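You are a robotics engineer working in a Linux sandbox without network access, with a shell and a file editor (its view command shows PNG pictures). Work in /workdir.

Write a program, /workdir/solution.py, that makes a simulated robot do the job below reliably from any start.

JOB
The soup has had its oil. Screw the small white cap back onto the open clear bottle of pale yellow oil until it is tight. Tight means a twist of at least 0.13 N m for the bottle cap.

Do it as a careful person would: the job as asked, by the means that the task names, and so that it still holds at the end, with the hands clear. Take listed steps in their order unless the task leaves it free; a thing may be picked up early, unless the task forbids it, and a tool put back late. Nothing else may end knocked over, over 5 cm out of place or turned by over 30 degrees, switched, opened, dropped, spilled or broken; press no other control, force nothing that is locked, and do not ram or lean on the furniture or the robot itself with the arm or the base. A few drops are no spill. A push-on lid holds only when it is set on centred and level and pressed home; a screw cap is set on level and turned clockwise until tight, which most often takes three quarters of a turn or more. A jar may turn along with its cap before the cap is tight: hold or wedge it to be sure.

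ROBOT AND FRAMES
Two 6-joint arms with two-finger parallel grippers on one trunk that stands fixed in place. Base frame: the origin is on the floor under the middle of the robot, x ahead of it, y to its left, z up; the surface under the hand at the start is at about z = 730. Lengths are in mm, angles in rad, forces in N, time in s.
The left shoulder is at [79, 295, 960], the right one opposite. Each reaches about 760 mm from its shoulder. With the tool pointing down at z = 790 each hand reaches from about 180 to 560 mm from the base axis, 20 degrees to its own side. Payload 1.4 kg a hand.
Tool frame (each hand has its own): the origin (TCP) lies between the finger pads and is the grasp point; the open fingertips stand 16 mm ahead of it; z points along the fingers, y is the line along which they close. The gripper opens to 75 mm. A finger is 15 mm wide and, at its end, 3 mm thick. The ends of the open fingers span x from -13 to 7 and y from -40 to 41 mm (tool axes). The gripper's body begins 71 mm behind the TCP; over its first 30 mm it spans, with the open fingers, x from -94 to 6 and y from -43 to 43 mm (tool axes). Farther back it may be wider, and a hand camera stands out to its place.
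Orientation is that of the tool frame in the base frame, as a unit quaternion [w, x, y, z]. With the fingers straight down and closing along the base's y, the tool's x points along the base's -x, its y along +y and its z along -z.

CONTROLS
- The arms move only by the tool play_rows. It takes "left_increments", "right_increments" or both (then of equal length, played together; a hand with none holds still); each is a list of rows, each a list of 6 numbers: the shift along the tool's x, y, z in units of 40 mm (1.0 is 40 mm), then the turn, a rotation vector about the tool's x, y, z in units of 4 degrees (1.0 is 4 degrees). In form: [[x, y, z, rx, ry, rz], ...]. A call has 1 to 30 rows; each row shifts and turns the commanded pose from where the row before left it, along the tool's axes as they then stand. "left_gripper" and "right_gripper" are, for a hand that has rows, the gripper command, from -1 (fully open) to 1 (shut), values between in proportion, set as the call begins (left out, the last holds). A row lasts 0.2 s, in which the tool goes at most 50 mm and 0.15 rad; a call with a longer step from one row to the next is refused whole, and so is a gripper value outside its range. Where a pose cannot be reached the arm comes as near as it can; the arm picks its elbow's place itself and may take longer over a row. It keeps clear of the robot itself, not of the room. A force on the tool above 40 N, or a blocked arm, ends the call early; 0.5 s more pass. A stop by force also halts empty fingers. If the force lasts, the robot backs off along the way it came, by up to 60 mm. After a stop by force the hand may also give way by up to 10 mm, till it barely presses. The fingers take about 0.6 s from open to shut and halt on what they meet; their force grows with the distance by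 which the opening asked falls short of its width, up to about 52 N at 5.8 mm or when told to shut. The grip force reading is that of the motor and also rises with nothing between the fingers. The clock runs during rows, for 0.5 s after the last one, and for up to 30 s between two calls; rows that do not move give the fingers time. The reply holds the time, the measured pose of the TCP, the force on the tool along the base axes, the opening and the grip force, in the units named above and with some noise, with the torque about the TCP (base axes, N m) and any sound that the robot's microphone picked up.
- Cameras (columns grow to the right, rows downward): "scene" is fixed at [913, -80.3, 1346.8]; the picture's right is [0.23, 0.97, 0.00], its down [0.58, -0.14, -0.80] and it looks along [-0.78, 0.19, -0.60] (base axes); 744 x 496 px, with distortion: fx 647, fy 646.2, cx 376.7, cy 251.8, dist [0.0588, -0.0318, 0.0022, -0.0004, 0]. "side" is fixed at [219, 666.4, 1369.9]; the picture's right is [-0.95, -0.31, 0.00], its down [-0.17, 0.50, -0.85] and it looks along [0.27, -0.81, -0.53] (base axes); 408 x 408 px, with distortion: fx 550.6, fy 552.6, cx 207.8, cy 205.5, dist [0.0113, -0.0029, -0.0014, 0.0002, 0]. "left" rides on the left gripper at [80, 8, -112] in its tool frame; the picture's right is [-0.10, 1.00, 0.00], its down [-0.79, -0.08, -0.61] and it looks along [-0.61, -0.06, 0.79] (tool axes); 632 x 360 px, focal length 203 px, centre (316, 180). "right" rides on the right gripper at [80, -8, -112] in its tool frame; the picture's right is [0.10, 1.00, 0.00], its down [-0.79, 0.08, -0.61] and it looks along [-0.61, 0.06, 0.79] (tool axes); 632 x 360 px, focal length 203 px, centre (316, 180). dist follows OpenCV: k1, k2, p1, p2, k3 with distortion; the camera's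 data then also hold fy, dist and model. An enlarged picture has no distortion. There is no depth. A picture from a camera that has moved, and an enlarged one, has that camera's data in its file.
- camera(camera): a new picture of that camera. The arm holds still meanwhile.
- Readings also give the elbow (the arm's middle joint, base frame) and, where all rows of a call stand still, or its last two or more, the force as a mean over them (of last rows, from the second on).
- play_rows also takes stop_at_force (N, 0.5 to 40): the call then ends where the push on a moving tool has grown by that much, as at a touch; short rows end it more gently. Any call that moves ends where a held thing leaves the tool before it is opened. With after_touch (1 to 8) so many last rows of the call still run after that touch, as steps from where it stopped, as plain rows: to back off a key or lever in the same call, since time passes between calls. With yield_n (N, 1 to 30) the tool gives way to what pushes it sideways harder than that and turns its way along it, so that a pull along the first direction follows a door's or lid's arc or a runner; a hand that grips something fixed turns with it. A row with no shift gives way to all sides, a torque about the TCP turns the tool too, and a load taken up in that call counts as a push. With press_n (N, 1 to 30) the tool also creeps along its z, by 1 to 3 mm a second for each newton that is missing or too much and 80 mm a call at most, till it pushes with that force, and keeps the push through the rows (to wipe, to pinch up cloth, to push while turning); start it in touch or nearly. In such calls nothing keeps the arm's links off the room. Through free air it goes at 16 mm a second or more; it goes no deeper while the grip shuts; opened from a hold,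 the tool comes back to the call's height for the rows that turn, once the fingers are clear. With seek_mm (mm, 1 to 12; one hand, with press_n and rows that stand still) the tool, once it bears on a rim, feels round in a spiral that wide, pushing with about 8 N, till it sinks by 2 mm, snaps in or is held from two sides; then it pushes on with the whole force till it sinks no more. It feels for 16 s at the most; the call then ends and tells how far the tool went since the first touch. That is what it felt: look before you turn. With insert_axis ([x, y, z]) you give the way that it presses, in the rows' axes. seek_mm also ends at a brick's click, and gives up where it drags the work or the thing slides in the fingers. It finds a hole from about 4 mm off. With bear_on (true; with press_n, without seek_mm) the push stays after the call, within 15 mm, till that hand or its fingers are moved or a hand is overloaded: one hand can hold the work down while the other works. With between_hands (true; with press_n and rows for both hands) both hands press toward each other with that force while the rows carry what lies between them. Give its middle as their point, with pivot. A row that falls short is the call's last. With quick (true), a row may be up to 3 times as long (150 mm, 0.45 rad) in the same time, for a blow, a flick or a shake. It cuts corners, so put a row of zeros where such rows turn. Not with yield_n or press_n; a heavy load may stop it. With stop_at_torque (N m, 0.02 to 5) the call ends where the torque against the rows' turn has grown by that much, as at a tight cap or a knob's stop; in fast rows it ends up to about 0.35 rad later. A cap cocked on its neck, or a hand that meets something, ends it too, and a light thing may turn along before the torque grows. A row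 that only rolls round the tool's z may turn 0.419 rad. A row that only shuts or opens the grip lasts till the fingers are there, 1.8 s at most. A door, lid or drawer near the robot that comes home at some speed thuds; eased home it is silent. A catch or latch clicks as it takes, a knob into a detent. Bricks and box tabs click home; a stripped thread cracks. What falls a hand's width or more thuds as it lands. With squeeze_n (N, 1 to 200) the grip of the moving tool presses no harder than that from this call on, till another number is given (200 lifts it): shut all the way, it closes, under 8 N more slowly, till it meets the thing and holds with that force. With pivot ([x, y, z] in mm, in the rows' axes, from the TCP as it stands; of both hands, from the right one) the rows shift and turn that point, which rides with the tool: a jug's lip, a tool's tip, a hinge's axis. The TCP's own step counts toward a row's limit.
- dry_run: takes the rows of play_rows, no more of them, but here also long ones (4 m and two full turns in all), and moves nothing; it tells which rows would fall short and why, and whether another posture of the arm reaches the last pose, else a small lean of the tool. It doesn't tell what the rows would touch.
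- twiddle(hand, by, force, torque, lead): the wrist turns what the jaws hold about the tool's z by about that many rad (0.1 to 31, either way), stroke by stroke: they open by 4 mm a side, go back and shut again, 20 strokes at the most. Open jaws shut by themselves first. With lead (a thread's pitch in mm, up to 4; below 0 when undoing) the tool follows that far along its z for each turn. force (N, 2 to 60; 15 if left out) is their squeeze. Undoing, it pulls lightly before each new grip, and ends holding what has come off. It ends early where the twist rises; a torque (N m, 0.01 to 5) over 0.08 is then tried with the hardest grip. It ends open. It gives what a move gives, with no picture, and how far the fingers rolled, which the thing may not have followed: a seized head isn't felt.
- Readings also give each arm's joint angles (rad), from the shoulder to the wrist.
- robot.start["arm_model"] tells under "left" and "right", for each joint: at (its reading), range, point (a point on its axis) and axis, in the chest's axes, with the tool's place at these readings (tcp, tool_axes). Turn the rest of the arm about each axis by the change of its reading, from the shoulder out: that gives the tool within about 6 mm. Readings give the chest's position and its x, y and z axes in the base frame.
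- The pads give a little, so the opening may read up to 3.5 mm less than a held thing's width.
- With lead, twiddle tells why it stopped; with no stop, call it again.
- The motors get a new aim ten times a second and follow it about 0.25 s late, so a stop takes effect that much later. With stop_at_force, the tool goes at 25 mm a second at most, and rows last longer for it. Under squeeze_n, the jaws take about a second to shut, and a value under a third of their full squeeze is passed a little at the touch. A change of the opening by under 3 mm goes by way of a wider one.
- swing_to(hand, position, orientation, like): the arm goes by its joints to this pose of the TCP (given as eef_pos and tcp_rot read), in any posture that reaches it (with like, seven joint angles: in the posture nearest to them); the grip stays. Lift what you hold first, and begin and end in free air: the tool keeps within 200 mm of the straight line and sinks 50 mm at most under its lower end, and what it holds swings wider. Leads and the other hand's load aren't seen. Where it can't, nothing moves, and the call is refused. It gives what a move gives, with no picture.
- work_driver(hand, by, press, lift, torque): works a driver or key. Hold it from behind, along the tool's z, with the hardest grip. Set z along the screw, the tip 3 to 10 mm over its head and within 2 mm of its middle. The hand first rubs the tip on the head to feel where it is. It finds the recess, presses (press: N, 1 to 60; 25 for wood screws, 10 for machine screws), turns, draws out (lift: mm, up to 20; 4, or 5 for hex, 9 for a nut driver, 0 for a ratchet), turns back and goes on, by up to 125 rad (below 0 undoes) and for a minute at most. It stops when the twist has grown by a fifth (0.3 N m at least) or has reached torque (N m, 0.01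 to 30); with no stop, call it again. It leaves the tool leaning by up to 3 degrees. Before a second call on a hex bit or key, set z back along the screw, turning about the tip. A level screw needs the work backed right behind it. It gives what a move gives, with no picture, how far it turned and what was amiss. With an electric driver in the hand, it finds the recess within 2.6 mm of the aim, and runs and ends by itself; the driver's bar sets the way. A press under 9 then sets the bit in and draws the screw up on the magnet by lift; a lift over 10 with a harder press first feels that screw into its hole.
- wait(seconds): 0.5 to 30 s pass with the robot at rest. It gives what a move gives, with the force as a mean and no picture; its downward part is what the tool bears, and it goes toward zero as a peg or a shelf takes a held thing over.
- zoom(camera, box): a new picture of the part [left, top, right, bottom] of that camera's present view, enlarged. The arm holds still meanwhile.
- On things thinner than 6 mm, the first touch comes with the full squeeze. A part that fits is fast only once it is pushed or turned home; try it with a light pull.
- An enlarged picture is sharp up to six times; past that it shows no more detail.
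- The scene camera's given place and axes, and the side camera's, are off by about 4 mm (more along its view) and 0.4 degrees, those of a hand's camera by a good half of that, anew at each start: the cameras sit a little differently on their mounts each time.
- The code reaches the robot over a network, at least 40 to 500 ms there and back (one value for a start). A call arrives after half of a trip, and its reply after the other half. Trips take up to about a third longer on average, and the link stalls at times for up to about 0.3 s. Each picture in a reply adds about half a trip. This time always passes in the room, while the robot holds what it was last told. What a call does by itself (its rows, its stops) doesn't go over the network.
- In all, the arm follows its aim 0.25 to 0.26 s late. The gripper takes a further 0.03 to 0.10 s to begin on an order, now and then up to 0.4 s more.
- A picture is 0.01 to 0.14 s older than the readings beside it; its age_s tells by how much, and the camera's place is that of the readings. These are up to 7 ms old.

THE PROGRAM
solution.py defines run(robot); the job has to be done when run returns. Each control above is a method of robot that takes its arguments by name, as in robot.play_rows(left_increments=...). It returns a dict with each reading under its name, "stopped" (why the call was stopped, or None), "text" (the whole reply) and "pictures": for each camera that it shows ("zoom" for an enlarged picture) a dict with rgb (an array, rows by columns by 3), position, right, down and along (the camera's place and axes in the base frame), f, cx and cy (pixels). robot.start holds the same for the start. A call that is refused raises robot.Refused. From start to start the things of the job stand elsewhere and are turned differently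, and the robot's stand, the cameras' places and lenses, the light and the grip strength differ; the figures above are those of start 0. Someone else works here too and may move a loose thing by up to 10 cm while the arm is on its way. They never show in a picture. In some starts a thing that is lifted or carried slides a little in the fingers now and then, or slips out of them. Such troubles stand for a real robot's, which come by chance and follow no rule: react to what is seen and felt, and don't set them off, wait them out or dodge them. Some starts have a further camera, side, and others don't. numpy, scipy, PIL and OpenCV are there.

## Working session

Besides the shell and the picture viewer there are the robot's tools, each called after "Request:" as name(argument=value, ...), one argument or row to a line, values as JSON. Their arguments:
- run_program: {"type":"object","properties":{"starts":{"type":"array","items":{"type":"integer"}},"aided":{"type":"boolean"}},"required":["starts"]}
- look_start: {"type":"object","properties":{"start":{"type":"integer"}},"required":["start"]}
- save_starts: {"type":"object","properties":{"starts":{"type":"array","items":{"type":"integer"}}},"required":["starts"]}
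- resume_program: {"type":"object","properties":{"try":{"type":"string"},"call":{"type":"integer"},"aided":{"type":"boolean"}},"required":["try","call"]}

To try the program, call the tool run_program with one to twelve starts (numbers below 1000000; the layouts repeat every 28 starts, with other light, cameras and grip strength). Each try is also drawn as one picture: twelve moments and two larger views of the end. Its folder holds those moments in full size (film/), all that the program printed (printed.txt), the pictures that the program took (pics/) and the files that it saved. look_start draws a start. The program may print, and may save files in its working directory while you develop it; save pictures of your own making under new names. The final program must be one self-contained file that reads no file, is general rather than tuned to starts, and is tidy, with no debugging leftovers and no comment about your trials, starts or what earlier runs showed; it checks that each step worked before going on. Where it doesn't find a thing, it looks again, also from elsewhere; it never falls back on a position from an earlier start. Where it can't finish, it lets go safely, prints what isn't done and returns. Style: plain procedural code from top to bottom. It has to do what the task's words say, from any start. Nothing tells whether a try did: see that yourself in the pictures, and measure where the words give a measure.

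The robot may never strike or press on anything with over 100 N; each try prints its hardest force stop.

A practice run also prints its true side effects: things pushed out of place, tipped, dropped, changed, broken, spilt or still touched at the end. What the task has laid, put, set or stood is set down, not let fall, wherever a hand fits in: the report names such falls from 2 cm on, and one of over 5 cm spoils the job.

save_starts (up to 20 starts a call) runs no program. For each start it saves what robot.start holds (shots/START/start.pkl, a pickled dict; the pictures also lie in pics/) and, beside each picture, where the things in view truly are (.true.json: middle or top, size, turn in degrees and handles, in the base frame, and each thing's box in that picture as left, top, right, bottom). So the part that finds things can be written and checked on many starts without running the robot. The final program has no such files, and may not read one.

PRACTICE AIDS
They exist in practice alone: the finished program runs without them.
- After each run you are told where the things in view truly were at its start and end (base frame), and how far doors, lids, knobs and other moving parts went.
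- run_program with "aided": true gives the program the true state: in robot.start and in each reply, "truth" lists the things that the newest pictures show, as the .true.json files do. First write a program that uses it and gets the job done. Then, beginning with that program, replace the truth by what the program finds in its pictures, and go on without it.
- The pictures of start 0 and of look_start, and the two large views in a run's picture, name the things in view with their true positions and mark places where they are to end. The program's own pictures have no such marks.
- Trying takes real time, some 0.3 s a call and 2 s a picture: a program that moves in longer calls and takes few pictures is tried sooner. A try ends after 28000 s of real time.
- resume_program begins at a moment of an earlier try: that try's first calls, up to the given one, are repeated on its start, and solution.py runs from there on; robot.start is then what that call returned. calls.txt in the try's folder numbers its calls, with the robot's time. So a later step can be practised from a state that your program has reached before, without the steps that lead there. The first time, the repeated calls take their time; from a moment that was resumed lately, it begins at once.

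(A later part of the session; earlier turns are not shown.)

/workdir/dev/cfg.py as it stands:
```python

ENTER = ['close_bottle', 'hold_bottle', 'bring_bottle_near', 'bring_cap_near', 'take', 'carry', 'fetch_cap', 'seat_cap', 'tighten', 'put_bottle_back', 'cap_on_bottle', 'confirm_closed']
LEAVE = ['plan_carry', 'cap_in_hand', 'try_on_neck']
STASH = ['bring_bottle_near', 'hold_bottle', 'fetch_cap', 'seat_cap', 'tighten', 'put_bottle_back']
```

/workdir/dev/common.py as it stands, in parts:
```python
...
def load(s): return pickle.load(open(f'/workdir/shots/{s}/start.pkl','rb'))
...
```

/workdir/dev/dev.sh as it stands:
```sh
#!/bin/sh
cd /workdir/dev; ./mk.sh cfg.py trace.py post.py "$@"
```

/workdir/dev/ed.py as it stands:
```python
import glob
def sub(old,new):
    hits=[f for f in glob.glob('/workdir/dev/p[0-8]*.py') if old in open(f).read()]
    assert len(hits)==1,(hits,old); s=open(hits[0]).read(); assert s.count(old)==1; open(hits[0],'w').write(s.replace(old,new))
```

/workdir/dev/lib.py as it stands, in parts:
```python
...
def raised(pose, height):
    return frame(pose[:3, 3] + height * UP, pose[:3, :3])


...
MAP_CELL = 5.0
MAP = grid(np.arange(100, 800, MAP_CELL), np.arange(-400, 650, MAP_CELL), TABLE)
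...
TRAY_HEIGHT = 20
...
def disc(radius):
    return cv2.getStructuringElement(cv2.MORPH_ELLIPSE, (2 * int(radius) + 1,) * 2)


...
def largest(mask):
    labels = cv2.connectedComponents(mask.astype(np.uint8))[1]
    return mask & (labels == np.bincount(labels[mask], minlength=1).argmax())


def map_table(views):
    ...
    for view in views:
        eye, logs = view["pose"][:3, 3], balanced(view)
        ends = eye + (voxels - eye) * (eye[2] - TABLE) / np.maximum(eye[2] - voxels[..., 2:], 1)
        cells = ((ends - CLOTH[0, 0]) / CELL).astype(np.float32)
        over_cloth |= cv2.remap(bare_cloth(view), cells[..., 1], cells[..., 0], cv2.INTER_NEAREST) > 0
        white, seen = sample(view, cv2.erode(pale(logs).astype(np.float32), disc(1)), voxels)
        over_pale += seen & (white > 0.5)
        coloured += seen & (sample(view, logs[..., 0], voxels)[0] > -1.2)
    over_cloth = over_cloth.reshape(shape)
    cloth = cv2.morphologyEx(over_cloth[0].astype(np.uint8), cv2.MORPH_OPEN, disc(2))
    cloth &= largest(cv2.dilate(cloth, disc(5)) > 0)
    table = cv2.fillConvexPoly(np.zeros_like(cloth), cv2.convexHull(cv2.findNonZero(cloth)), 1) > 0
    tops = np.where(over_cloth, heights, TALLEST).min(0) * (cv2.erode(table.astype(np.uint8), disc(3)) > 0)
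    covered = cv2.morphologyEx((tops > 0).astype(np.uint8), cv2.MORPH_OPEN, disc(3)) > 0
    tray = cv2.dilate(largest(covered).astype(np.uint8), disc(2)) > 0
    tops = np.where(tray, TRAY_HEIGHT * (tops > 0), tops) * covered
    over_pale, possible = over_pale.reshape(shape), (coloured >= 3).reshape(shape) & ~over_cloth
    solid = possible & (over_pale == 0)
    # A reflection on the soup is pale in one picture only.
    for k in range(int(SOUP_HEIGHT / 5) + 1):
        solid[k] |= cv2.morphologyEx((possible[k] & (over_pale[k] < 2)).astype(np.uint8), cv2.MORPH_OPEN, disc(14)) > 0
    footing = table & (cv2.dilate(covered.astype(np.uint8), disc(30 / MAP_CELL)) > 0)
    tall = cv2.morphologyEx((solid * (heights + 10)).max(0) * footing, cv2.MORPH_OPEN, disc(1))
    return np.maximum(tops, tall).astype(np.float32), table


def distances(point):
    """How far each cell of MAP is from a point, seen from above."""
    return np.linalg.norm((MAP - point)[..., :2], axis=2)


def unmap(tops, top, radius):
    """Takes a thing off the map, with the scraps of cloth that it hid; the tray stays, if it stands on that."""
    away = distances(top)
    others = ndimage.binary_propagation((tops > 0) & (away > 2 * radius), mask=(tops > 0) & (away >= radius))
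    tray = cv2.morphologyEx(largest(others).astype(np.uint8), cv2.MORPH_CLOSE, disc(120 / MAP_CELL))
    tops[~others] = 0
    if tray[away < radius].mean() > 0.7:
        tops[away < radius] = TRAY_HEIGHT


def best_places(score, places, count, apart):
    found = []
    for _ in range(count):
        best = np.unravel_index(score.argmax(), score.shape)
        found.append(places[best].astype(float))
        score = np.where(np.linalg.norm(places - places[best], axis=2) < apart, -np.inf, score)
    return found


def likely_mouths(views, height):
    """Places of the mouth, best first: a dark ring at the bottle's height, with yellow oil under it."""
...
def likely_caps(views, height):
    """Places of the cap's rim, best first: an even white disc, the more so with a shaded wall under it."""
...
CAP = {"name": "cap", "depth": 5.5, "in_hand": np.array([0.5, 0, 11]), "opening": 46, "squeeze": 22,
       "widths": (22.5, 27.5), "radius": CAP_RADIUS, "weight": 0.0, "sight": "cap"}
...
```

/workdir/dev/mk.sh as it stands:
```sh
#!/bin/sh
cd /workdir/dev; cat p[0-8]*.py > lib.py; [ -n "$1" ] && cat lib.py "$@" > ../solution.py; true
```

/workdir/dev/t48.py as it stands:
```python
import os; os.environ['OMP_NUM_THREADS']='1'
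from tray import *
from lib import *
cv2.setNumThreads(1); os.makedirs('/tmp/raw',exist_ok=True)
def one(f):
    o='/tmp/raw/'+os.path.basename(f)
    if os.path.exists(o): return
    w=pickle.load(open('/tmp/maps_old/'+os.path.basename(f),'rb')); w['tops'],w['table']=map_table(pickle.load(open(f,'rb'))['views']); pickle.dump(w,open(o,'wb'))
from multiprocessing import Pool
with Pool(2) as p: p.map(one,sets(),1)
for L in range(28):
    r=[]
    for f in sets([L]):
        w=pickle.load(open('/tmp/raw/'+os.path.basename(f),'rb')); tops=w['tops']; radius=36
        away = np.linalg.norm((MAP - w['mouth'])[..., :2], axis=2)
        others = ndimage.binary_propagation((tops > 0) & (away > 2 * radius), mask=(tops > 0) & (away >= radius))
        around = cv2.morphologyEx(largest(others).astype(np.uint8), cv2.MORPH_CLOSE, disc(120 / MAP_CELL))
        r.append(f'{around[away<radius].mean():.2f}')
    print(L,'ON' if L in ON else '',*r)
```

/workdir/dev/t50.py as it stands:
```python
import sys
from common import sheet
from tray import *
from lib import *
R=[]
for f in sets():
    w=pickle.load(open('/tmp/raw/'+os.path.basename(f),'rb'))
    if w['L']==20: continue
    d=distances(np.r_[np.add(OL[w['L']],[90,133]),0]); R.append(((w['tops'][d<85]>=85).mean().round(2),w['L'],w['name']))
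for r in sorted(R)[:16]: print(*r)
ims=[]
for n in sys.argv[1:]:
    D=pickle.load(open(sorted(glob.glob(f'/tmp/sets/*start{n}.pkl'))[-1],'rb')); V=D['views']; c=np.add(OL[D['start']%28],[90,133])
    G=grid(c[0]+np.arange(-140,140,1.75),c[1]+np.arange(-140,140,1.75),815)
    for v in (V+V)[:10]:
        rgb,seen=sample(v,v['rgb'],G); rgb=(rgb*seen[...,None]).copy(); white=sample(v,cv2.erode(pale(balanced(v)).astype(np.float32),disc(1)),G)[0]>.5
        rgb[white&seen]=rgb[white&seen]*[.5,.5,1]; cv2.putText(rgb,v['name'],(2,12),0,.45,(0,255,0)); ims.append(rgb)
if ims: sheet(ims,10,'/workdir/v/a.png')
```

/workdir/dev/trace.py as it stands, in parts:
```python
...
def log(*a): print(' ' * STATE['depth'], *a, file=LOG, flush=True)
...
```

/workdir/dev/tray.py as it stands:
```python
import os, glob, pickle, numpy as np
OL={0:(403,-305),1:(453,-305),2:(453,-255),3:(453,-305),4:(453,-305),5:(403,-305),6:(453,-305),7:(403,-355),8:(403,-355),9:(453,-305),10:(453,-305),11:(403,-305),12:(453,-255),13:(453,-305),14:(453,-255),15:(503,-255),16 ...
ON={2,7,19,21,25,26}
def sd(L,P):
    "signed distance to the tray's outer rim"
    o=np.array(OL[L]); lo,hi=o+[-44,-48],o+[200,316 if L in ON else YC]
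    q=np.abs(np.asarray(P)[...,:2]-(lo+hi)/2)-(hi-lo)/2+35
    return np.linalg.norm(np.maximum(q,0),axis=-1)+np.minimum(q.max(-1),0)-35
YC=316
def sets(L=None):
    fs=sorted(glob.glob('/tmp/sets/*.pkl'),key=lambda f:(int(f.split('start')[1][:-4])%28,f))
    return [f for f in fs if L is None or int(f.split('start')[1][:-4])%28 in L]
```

View /workdir/v/a.png

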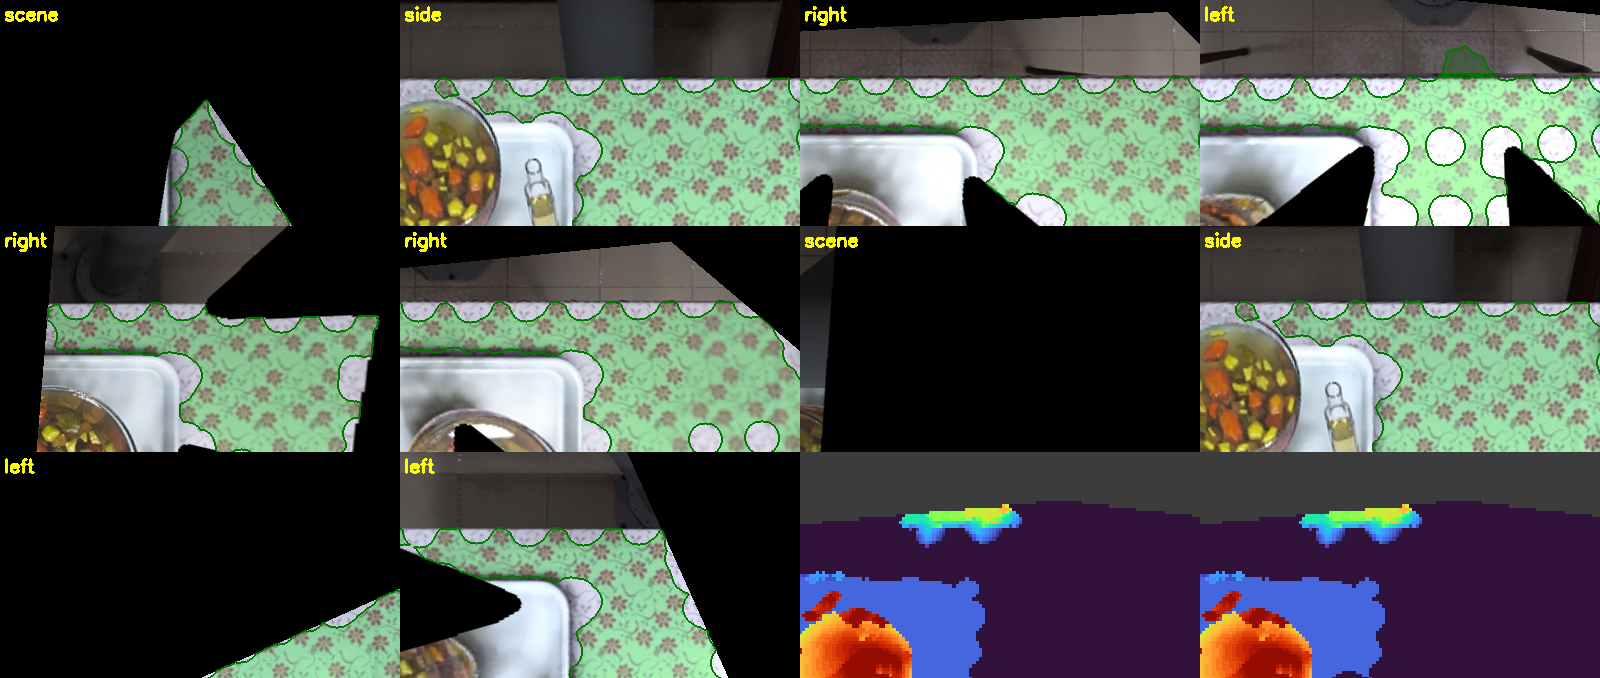

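```bash
cd /workdir/dev; python3 - <<'E'
from ed import sub
s=open('lib.py').read(); cur=s[s.index('def unmap('):s.index('def best_places(')]
sub(cur,'''def unmap(tops, top, radius):
    """Takes a thing off the map, with the scraps that it leaves round it; the tray stays, if it stands on that."""
    away = distances(top)
    for height in (TRAY_HEIGHT, 0):
        higher = tops > height
        others = ndimage.binary_propagation(higher & (away > 2 * radius), mask=higher & (away >= radius))
        tops[higher & ~others] = height
    tray = cv2.morphologyEx(largest(tops > 0).astype(np.uint8), cv2.MORPH_CLOSE, disc(120 / MAP_CELL))
    if tray[away < radius].mean() > 0.7:
        tops[away < radius] = TRAY_HEIGHT


''')
sub('''    over_cloth = over_cloth.reshape(shape)
    cloth = cv2.morphologyEx(over_cloth[0].astype(np.uint8), cv2.MORPH_OPEN, disc(2))
''','''    over_cloth, over_pale = over_cloth.reshape(shape), over_pale.reshape(shape)
    cloth = cv2.morphologyEx(over_cloth[0].astype(np.uint8), cv2.MORPH_OPEN, disc(2)) & (over_pale[0] > 0)
''')
sub('''    over_pale, possible = over_pale.reshape(shape), (coloured >= 3).reshape(shape) & ~over_cloth
''','''    possible = (coloured >= 3).reshape(shape) & ~over_cloth
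''')
E
./mk.sh; rm -r /tmp/raw
cat > t51.py <<'E'
import os; os.environ['OMP_NUM_THREADS']='1'
from tray import *
import lib, lib060, cv2; cv2.setNumThreads(1)
def one(f):
    D=pickle.load(open(f,'rb')); V=D['views']; out=[]
    rank=lambda G,p: ([k for k,g in enumerate(G) if np.linalg.norm((g-p)[:2])<15]+[9])[0]
    for M in (lib,lib060):
        out.append((rank(M.likely_caps(V[-6:-1],M.RIM_HEIGHT),D['cap']),rank(M.likely_mouths(V[-5:],M.BOTTLE_HEIGHT),D['mouth'])))
        if out[0]==(0,0): return None
    return os.path.basename(f),out
from multiprocessing import Pool
with Pool(2) as p: print('not first guess (new, old):',[r for r in p.map(one,sets(),1) if r])
E
(python3 t48.py | tr '\n' ';'; python3 t50.py | head -4; python3 - <<'E'
from tray import *
from lib import *
R=[]
for f in sets():
    w=pickle.load(open('/tmp/raw/'+os.path.basename(f),'rb'))
    if w['L']!=20: R.append((int(MAP[w['table']][:,0].min()-OL[w['L']][0]+121),w['L'],w['name']))
print(sorted(R)[:4], sorted(R)[-2:])
E
python3 t45.py lib new4; python3 t51.py) > /tmp/check.txt 2>&1; cat /tmp/check.txt
```

```text
Still running in the background as job /tmp/bash_jobs.1000/e7ac2689cfeb (pid 4479).
```

```bash
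cat /tmp/check.txt; cd /workdir/dev; grep '|' /tmp/new4.txt | sed 's/ .*|//; s/ tray.*->//' | awk '{a[$1]=a[$1] " (" $3 "," $5 "," $7 ")"} END {for(k in a) print k, a[k]}' | sort -V; echo; grep -c 'mouth:38' /tmp/old.txt /tmp/new4.txt;  grep -c 'mouth:' /tmp/old.txt /tmp/new4.txt; grep -o 'mouth:[0-9]*/[-0-9]*,[-0-9]*,[0-9]*' /tmp/new4.txt | cut -d, -f3 | sort -n | head -3 | xargs
```

```text
0  0.00 0.00 0.00 0.00;1  0.01 0.01 0.02 0.01;2 ON 1.00 1.00 1.00 1.00;3  0.01 0.00 0.00;4  0.00 0.00;5  0.03 0.13 0.00;6  0.49 0.41;7 ON 1.00 0.95 1.00;8  0.00 0.00 0.00;9  0.06 0.00 0.04 0.02;10  0.00 0.00 0.00 0.00 0.00;11  0.00 0.00 0.00;12  0.00 0.00 0.00;13  0.00 0.00 0.00;14  0.02 0.00 0.02 0.01 0.02 0.02;15  0.17 0.17 0.15;16  0.00 0.00 0.00;17  0.00 0.00 0.00;18  0.10 0.10 0.09;19 ON 1.00 1.00 0.88 0.92;20  0.20 0.18 0.23 0.13 0.16;21 ON 1.00 1.00 1.00;22  0.00 0.00 0.00 0.00;23  0.29 0.15 0.21 0.21;24  0.00 0.00;25 ON 1.00 1.00 1.00;26 ON 1.00 1.00 1.00 1.00 1.00;27  0.00 0.00 0.00;0.78 8 049_start211828
0.94 5 054_start338749
0.95 24 035_start24
0.98 2 047_start125330
[(-42, 7, '036_start681135'), (-22, 10, '032_start122'), (-12, 3, '036_start486867'), (-12, 3, '049_start550539')] [(3, 21, '057_start157213'), (3, 25, '057_start277505')]
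97
L7 036_681135 !hand has no room to t mouth:38/-37,-37,179
not first guess (new, old): [('049_start80014.pkl', [(0, 3), (0, 3)])]
L2  (9,8,155) (9,10,150) (9,10,150) (14,8,140)
L6  (2,85,120) (7,90,120)
L7  (9,7,225) (4,12,225)
L9  (37,114,140) (37,115,135) (37,114,140) (37,114,140)
L10  (37,72,0) (27,65,10) (27,61,10) (27,63,10) (27,63,10)
L15  (22,96,155) (22,96,155) (22,96,155)
L17  (47,119,170)
L19  (4,28,115) (9,21,120) (9,26,110) (9,21,120)
L21  (9,3,195) (9,3,195) (4,8,195)
L22  (22,74,15) (22,76,15) (22,71,15) (17,67,20)
L23  (2,74,175) (12,83,180) (7,78,180) (7,78,180)
L25  (9,21,120) (14,14,125) (9,21,120)
L26  (4,12,225) (4,12,225) (4,13,230) (4,12,225) (4,12,225)

/tmp/old.txt:24
/tmp/new4.txt:26
/tmp/old.txt:44
/tmp/new4.txt:45
41 43 43
```

```bash
cd /workdir/dev; python3 - <<'E'
from ed import sub
sub('& (over_pale[0] > 0)','& (over_pale[0] > 1)')
E
./mk.sh; rm -rf /tmp/raw4; mv /tmp/raw /tmp/raw4; python3 t48.py >/dev/null; python3 t50.py | head -3; python3 - <<'E'
from tray import *
from lib import *
R=[];C=[]; Z=(MAP[...,0]>280)&(MAP[...,0]<640)&(MAP[...,1]>-250)&(MAP[...,1]<400)
for f in sets():
    w,o=[pickle.load(open(f'/tmp/{d}/'+os.path.basename(f),'rb')) for d in ('raw','raw4')]
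    if w['L']!=20: R.append((int(MAP[w['table']][:,0].min()-OL[w['L']][0]+121),w['L'],w['name']))
    C.append((int(((w['tops']!=o['tops'])&Z).sum()),int(((w['table']!=o['table'])&Z).sum()),round(float(w['table'].sum()/o['table'].sum()),2),w['L'],w['name']))
print(sorted(R)[:3], sorted(R)[-1:]); print(*sorted(C)[-8:],sep='\n'); print(max(c[1] for c in C), min(c[2] for c in C))
E
```

```text
0.78 8 049_start211828
0.94 5 054_start338749
0.95 24 035_start24
[(-22, 10, '032_start122'), (-17, 7, '036_start681135'), (-12, 3, '036_start486867')] [(3, 25, '057_start277505')]
(0, 54, 0.99, 16, '052_start697748')
(0, 75, 1.0, 16, '032_start296')
(0, 85, 0.99, 6, '049_start164590')
(0, 85, 0.99, 10, '047_start777738')
(0, 99, 0.99, 1, '048_start28001')
(0, 102, 0.99, 4, '054_start409392')
(1, 39, 0.99, 26, '047_start26178')
(39, 0, 0.97, 7, '036_start681135')
102 0.95
```

```bash
cd /workdir/dev; python3 t45.py lib new5 7 10 19; cat > e26.py <<'E'

MODE = []; USED = []
def mode(w):
    if not MODE:
        x, y = w['mouth'][:2]; MODE.append('corner' if abs(x - 412) + abs(y - 24) < 12 else 'rim' if abs(x - 478) + abs(y - 30) < 12 else 'slid'); log('MODE', MODE)
    return MODE[0]
_free = free_places
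def free_places(w, field, top, reach):
    if mode(w) == 'corner' and not USED: USED.append(1); log('forced corner'); return np.array([[365., 55, top[2]]])
    return _free(w, field, top, reach)
_hold = plan_hold
def plan_hold(w, field, mouth, least):
    return _hold(w, field, mouth, -50 if mouth[0] == 365 else least)
_clear = clear_of_edges
def clear_of_edges(w, top):
    if mode(w) == 'rim' and not USED: USED.append(1); log('forced rim'); return top + [0, -14, 0]
    r = _clear(w, top); log('home offset', r - top); return r
_take = take
def take(w, thing, top, axes):
    if mode(w) != 'slid' or thing is CAP: return _take(w, thing, top, axes)
    thing['depth'] -= 10
    try: r = _take(w, thing, top, axes)
    finally: thing['depth'] += 10
    w['load']['from'] = raised(w['load']['from'], -10); return r
_stands = stands_on_table
def stands_on_table(w, thing, place):
    r = _stands(w, thing, place); log('STANDS', thing['sight'], place, r); return r
E
./dev.sh e26.py
```

```text
12
```

Request:
run_program(
  starts=[171183,408991,315659,582801],
)

```text
start 171183: the program ran to its end; ended at 421 s after 208 calls; force stops 0; side effects: none; picture: runs/064_start171183/film.png
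truly, at the start (base frame, mm): almond oil bottle middle [412.0, 24.0, 805.0], turned 81.0 degrees; marrow piece middle [411.0, -141.0, 825.0], turned 90.0 degrees; green pepper piece middle [439.0, -102.0, 824.0], turned 90.0 degrees; tomato piece middle [434.0, -144.0, 821.0], turned 90.0 degrees; cabbage piece middle [455.0, -74.0, 825.0], turned 90.0 degrees; marrow piece middle [450.0, -123.0, 823.0], turned 90.0 degrees; bottle cap middle [403.0, -255.0, 867.0], turned 87.0 degrees; cabbage piece middle [468.0, -100.0, 825.0], turned 90.0 degrees; green pepper piece middle [470.0, -114.0, 825.0], turned 90.0 degrees; onion piece middle [471.0, -55.0, 823.0], turned 90.0 degrees; marrow piece middle [448.0, -181.0, 824.0], turned 90.0 degrees; onion piece middle [478.0, -80.0, 823.0], turned 90.0 degrees; marrow piece middle [486.0, -110.0, 825.0], turned 90.0 degrees; tomato piece middle [478.0, -142.0, 820.0], turned 90.0 degrees; onion piece middle [476.0, -178.0, 823.0], turned 90.0 degrees; marrow piece middle [466.0, -201.0, 825.0], turned 90.0 degrees
truly, at the end (base frame, mm): almond oil bottle middle [415.0, 16.0, 805.0], turned 75.0 degrees; bottle cap middle [403.0, -255.0, 867.0], turned 87.0 degrees; olive oil bottle middle [403.0, -255.0, 804.0], turned 87.0 degrees; salt shaker middle [360.0, 420.0, 774.0], turned 100.0 degrees; marrow piece middle [466.0, -201.0, 825.0], turned 90.0 degrees; marrow piece middle [448.0, -181.0, 824.0], turned 90.0 degrees; marrow piece middle [411.0, -141.0, 825.0], turned 90.0 degrees; onion piece middle [476.0, -178.0, 823.0], turned 90.0 degrees; tomato piece middle [434.0, -144.0, 821.0], turned 90.0 degrees; marrow piece middle [500.0, -196.0, 822.0], turned 90.0 degrees; pepper shaker middle [350.0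, 500.0, 774.0], turned 70.0 degrees; cabbage piece middle [505.0, -178.0, 826.0], turned 90.0 degrees; steel ladle middle [455.0, -448.0, 742.0], turned -126.0 degrees; cabbage piece middle [506.0, -171.0, 826.0], turned 90.0 degrees; marrow piece middle [450.0, -123.0, 823.0], turned 90.0 degrees; tomato piece middle [478.0, -142.0, 820.0], turned 90.0 degrees
Trouble: the bottle does not come down to the table
The cap is on and tight: 0.40 N m after 279 degrees.

start 408991: the program ran to its end; ended at 396 s after 228 calls; force stops 0; side effects: almond oil tipped; almond oil was pushed out of place; picture: runs/064_start408991/film.png
truly, at the start (base frame, mm): almond oil bottle middle [478.0, 30.0, 802.0], turned 7.0 degrees; marrow piece middle [411.0, -191.0, 825.0], turned 90.0 degrees; green pepper piece middle [439.0, -152.0, 824.0], turned 90.0 degrees; cabbage piece middle [455.0, -124.0, 825.0], turned 90.0 degrees; onion piece middle [454.0, -136.0, 825.0], turned 90.0 degrees; tomato piece middle [434.0, -195.0, 821.0], turned 90.0 degrees; marrow piece middle [450.0, -173.0, 823.0], turned 90.0 degrees; onion piece middle [471.0, -105.0, 823.0], turned 90.0 degrees; cabbage piece middle [468.0, -150.0, 825.0], turned 90.0 degrees; onion piece middle [478.0, -130.0, 823.0], turned 90.0 degrees; salt shaker middle [360.0, 370.0, 774.0], turned 100.0 degrees; bottle cap middle [402.0, -306.0, 867.0], turned 87.0 degrees; marrow piece middle [486.0, -160.0, 825.0], turned 90.0 degrees; marrow piece middle [448.0, -231.0, 824.0], turned 90.0 degrees; marrow piece middle [508.0, -92.0, 825.0], turned 90.0 degrees; tomato piece middle [478.0, -193.0, 820.0], turned 90.0 degrees
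truly, at the end (base frame, mm): almond oil bottle middle [478.0, 105.0, 748.0], turned 0.0 degrees; bottle cap middle [403.0, -306.0, 867.0], turned 87.0 degrees; olive oil bottle middle [403.0, -306.0, 804.0], turned 87.0 degrees; salt shaker middle [360.0, 370.0, 774.0], turned 100.0 degrees; tomato piece middle [434.0, -195.0, 821.0], turned 90.0 degrees; marrow piece middle [500.0, -246.0, 822.0], turned 90.0 degrees; pepper shaker middle [350.0, 450.0, 774.0], turned 70.0 degrees; marrow piece middle [450.0, -173.0, 823.0], turned 90.0 degrees; green pepper piece middle [439.0, -152.0, 824.0], turned 90.0 degrees; cabbage piece middle [468.0, -150.0, 825.0], turned 90.0 degrees; onion piece middle [454.0, -136.0, 825.0], turned 90.0 degrees; soup bowl middle [515.0, 425.0, 758.0], turned 160.0 degrees; bottle cap middle [478.0, 173.0, 748.0], turned 0.0 degrees; cabbage piece middle [455.0, -124.0, 825.0], turned 90.0 degrees; onion piece middle [478.0, -130.0, 823.0], turned 90.0 degrees; steel ladle middle [454.0, -499.0, 742.0], turned -126.0 degrees
Trouble: the closed bottle is nowhere to be seen
Not done: the cap was turned tight, but the bottle is not seen standing in its place.

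start 315659: the program ran to its end; ended at 699 s after 286 calls; force stops 0; side effects: none; picture: runs/064_start315659/film.png
truly, at the start (base frame, mm): almond oil bottle middle [550.0, 93.0, 802.0], turned -41.0 degrees; marrow piece middle [511.0, -141.0, 825.0], turned 90.0 degrees; green pepper piece middle [539.0, -102.0, 824.0], turned 90.0 degrees; tomato piece middle [534.0, -144.0, 821.0], turned 90.0 degrees; bottle cap middle [503.0, -255.0, 867.0], turned 87.0 degrees; salt shaker middle [460.0, 420.0, 774.0], turned 100.0 degrees; cabbage piece middle [555.0, -74.0, 825.0], turned 90.0 degrees; marrow piece middle [550.0, -123.0, 823.0], turned 90.0 degrees; cabbage piece middle [568.0, -100.0, 825.0], turned 90.0 degrees; marrow piece middle [548.0, -181.0, 824.0], turned 90.0 degrees; onion piece middle [571.0, -55.0, 823.0], turned 90.0 degrees; onion piece middle [578.0, -80.0, 823.0], turned 90.0 degrees; marrow piece middle [586.0, -110.0, 825.0], turned 90.0 degrees; olive oil bottle middle [503.0, -255.0, 804.0], turned 87.0 degrees; tomato piece middle [578.0, -142.0, 820.0], turned 90.0 degrees; marrow piece middle [566.0, -201.0, 825.0], turned 90.0 degrees
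truly, at the end (base frame, mm): almond oil bottle middle [548.0, 111.0, 802.0], turned -39.0 degrees; bottle cap middle [503.0, -255.0, 867.0], turned 87.0 degrees; salt shaker middle [460.0, 420.0, 774.0], turned 100.0 degrees; olive oil bottle middle [503.0, -255.0, 804.0], turned 87.0 degrees; bottle cap middle [548.0, 111.0, 870.0], turned -101.0 degrees; pepper shaker middle [450.0, 500.0, 774.0], turned 70.0 degrees; marrow piece middle [511.0, -141.0, 825.0], turned 90.0 degrees; marrow piece middle [548.0, -181.0, 824.0], turned 90.0 degrees; marrow piece middle [566.0, -201.0, 825.0], turned 90.0 degrees; tomato piece middle [534.0, -144.0, 821.0], turned 90.0 degrees; onion piece middle [576.0, -178.0, 823.0], turned 90.0 degrees; marrow piece middle [550.0, -123.0, 823.0], turned 90.0 degrees; marrow piece middle [600.0, -196.0, 822.0], turned 90.0 degrees; green pepper piece middle [539.0, -102.0, 824.0], turned 90.0 degrees; cabbage piece middle [605.0, -178.0, 826.0], turned 90.0 degrees; steel ladle middle [555.0, -448.0, 742.0], turned -126.0 degrees
Trouble: the bottle does not come down to the table
Trouble: the left hand has no room to take the cap
Trouble: the left hand has no room to take the cap
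The cap is on and tight: 0.38 N m after 276 degrees.

start 582801: the program ran to its end; ended at 329 s after 188 calls; force stops 0; side effects: none; picture: runs/064_start582801/film.png
truly, at the start (base frame, mm): almond oil bottle middle [483.0, 60.0, 802.0], turned -113.0 degrees; salt shaker middle [410.0, 370.0, 774.0], turned 100.0 degrees; marrow piece middle [461.0, -191.0, 825.0], turned 90.0 degrees; green pepper piece middle [489.0, -152.0, 824.0], turned 90.0 degrees; cabbage piece middle [505.0, -124.0, 825.0], turned 90.0 degrees; onion piece middle [504.0, -136.0, 825.0], turned 90.0 degrees; pepper shaker middle [400.0, 450.0, 774.0], turned 70.0 degrees; onion piece middle [521.0, -105.0, 823.0], turned 90.0 degrees; tomato piece middle [484.0, -195.0, 821.0], turned 90.0 degrees; marrow piece middle [500.0, -173.0, 823.0], turned 90.0 degrees; cabbage piece middle [518.0, -150.0, 825.0], turned 90.0 degrees; green pepper piece middle [477.0, -222.0, 825.0], turned 90.0 degrees; onion piece middle [528.0, -130.0, 823.0], turned 90.0 degrees; green pepper piece middle [520.0, -164.0, 825.0], turned 90.0 degrees; bottle cap middle [452.0, -306.0, 867.0], turned 87.0 degrees; marrow piece middle [536.0, -160.0, 825.0], turned 90.0 degrees
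truly, at the end (base frame, mm): almond oil bottle middle [494.0, 67.0, 802.0], turned -120.0 degrees; bottle cap middle [452.0, -306.0, 867.0], turned 87.0 degrees; salt shaker middle [410.0, 370.0, 774.0], turned 100.0 degrees; olive oil bottle middle [452.0, -306.0, 804.0], turned 87.0 degrees; green pepper piece middle [477.0, -222.0, 825.0], turned 90.0 degrees; marrow piece middle [461.0, -191.0, 825.0], turned 90.0 degrees; pepper shaker middle [400.0, 450.0, 774.0], turned 70.0 degrees; marrow piece middle [498.0, -231.0, 824.0], turned 90.0 degrees; marrow piece middle [516.0, -251.0, 825.0], turned 90.0 degrees; tomato piece middle [484.0, -195.0, 821.0], turned 90.0 degrees; onion piece middle [526.0, -228.0, 823.0], turned 90.0 degrees; marrow piece middle [500.0, -173.0, 823.0], turned 90.0 degrees; bottle cap middle [494.0, 67.0, 870.0], turned -112.0 degrees; marrow piece middle [550.0, -246.0, 822.0], turned 90.0 degrees; green pepper piece middle [489.0, -152.0, 824.0], turned 90.0 degrees; cabbage piece middle [555.0, -228.0, 826.0], turned 90.0 degrees
The cap is on and tight: 0.30 N m after 278 degrees.
```

```bash
cd /workdir/dev; cp lib.py ../solution.py; for d in ../runs/064_*; do echo "== $d"; grep -E -B2 'STANDS' $d/log.txt | cut -c1-130; grep -E 'MODE|forced|TROUBLE|home offset|plan_carry' $d/log.txt | cut -c1-150; done
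```

```text
== ../runs/064_start171183
    loaded off [-0.7 -0.1 11.9] w 20.7
    #34 mouth [366.1  54.4 875. ] -> [ 5.8 -3.  -0.1] share 0.14
    STANDS mouth [366.1  54.4 872.1] False
   MODE ['corner']
   forced corner
   plan_carry  _ bottle [413.2  25.9 875.3] [365.   55.  875.3] -> (<h-88 t0> 38 20)
   #34 TROUBLE in carry the bottle does not come down to the table
   plan_carry  _ bottle [410.1  26.  874.5] [380.  120.  874.5] -> (<h-78 t0> 38 20)
  home offset [  2.2 -10.8   0. ]
  plan_carry  _ bottle [377.9 119.5 876.8] [415.   15.  876.8] -> (<h30 t0> 38 20)
== ../runs/064_start315659
    loaded off [ 3.9 -2.   6.8] w 20.5
    #36 mouth [466.9 138.1 875. ] -> [ 2.1 -4.1 -0.6] share 0.32
    STANDS mouth [466.9 138.1 862.6] False
--
    loaded off [-0.7 -0.2  6.5] w 20.3
    #76 mouth [483.3 200.  875. ] -> [-0.8 -5.1 -0.9] share 0.57
    STANDS mouth [483.3 200.  865.1] True
--
   #277 cap [552.2 107.6 878. ] -> [-2.2  1.  -0. ] share 0.54
   screwed [-2.2  1.  -0. ] share 0.54
   STANDS capped [552.2 107.6 878.1] True
   MODE ['slid']
   plan_carry  _ bottle [552.6  92.5 874.5] [460.  140.  874.5] -> (<h-23 t32> 38 20)
   #36 TROUBLE in carry the bottle does not come down to the table
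   plan_carry  _ bottle [549.5  96.  874.4] [480.  200.  874.4] -> (<h-23 t24> 18 20)
   plan_carry  _ cap [642.5 138.2 744.9] [520.  280.  744.9] -> (<h-36 t47> 18 -2.58)
   plan_carry  _ cap [642.5 138.2 744.9] [500.  280.  744.9] -> (<h-46 t40> 18 -5.70)
   plan_carry  _ cap [642.5 138.2 744.9] [520.  300.  744.9] -> (<h-36 t40> 18 -6.29)
   plan_carry  _ cap [642.5 138.2 744.9] [500.  300.  744.9] -> (<h-36 t40> 18 -6.12)
   plan_carry  _ cap [642.5 138.2 744.9] [520.  320.  744.9] -> (<h14 t40> 18 -13.32)
   plan_carry  _ cap [642.5 138.2 744.9] [480.  300.  744.9] -> (<h-46 t40> 18 -6.31)
   plan_carry  _ cap [642.5 138.2 744.9] [500.  320.  744.9] -> (<h-36 t40> 18 -13.62)
   plan_carry  _ cap [642.5 138.2 744.9] [480.  320.  744.9] -> (<h-46 t40> 18 -16.50)
   plan_carry  _ cap [642.5 138.2 744.9] [460.  300.  744.9] -> (<h-46 t47> 18 -13.02)
   plan_carry  _ cap [642.5 138.2 744.9] [460.  320.  744.9] -> (<h-36 t40> 18 -15.09)
   plan_carry  _ cap [642.5 138.2 744.9] [440.  300.  744.9] -> (<h-56 t47> 18 -14.17)
  #77 TROUBLE in bring_cap_near the left hand has no room to take the cap
   plan_carry  _ cap [642.5 137.9 744.8] [520.  260.  744.8] -> (<h-46 t40> 18 -5.12)
   plan_carry  _ cap [642.5 137.9 744.8] [520.  280.  744.8] -> (<h-36 t40> 18 0.29)
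   plan_carry  _ cap [642.5 137.9 744.8] [500.  280.  744.8] -> (<h-46 t40> 18 -5.14)
   plan_carry  _ cap [642.5 137.9 744.8] [520.  300.  744.8] -> (<h-36 t40> 18 -6.45)
   plan_carry  _ cap [642.5 137.9 744.8] [500.  300.  744.8] -> (<h-36 t40> 18 -6.19)
   plan_carry  _ cap [642.5 137.9 744.8] [480.  280.  744.8] -> (<h-46 t40> 18 -11.23)
   plan_carry  _ cap [642.5 137.9 744.8] [520.  320.  744.8] -> (<h24 t47> 18 -12.73)
   plan_carry  _ cap [642.5 137.9 744.8] [480.  300.  744.8] -> (<h-36 t40> 18 -5.04)
   plan_carry  _ cap [642.5 137.9 744.8] [500.  320.  744.8] -> (<h-36 t40> 18 -12.19)
   plan_carry  _ cap [642.5 137.9 744.8] [520.  340.  744.8] -> (<h-6 t40> 18 -8.82)
   plan_carry  _ cap [642.5 137.9 744.8] [480.  320.  744.8] -> (<h-36 t40> 18 -12.34)
   plan_carry  _ cap [642.5 137.9 744.8] [460.  300.  744.8] -> (<h-36 t40> 18 -10.95)
   plan_carry  _ cap [642.5 137.9 744.8] [440.  280.  744.8] -> (<h-6 t40> 18 -21.78)
   plan_carry  _ cap [642.5 137.9 744.8] [460.  320.  744.8] -> (<h-26 t40> 18 -14.03)
   plan_carry  _ cap [642.5 137.9 744.8] [440.  300.  744.8] -> (<h-56 t47> 18 -11.91)
  #110 TROUBLE in bring_cap_near the left hand has no room to take the cap
   plan_carry  _ cap [642.4 138.1 744.7] [520.  260.  744.7] -> (<h-46 t40> 18 -1.84)
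   plan_carry  _ cap [642.4 138.1 744.7] [520.  280.  744.7] -> (<h-36 t40> 18 4.61)
  home offset [ 1.8 12.5  0. ]
  plan_carry  _ bottle [477.9 198.  877.4] [555.  105.  877.4] -> (<h-14 t24> 18 20)
== ../runs/064_start408991
   #181 cap [475.8  16.  878. ] -> [2.1 0.5 0.6] share 0.42
   screwed [2.1 0.5 0.6] share 0.42
   STANDS capped [475.8  16.  885.9] True
   MODE ['rim']
   plan_carry  _ bottle [477.   29.6 874.5] [400.  100.  874.5] -> (<h-33 t24> 18 20)
   plan_carry  _ cap [538.5  88.2 745.4] [500.  140.  745.4] -> (<h-44 t24> 18 20)
  forced rim
  plan_carry  _ bottle [393.6 101.1 877.1] [476.7  15.2 877.1] -> (<h-31 t24> 38 20)
 #226 TROUBLE in confirm_closed the closed bottle is nowhere to be seen
== ../runs/064_start582801
    loaded off [ 0.4 -1.2  7.5] w 20.5
    #33 mouth [440.2 119.6 875. ] -> [ 0.4 -0.5 -0.7] share 0.89
    STANDS mouth [440.2 119.6 863.9] True
--
   #179 cap [493.6  64.3 878. ] -> [-1.6  5.1  0. ] share 0.53
   screwed [-1.6  5.1  0. ] share 0.53
   STANDS capped [493.6  64.3 877.2] True
   MODE ['slid']
   plan_carry  _ bottle [484.1  59.9 874.7] [440.  120.  874.7] -> (<h-30 t12> 18 20)
   plan_carry  _ cap [591.3  88.7 745.5] [500.  180.  745.5] -> (<h-52 t32> 18 11.55)
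  home offset [10.5  5.6  0. ]
  plan_carry  _ bottle [438.8 120.2 877.1] [495.   65.  877.1] -> (<h-25 t12> 18 20)
```

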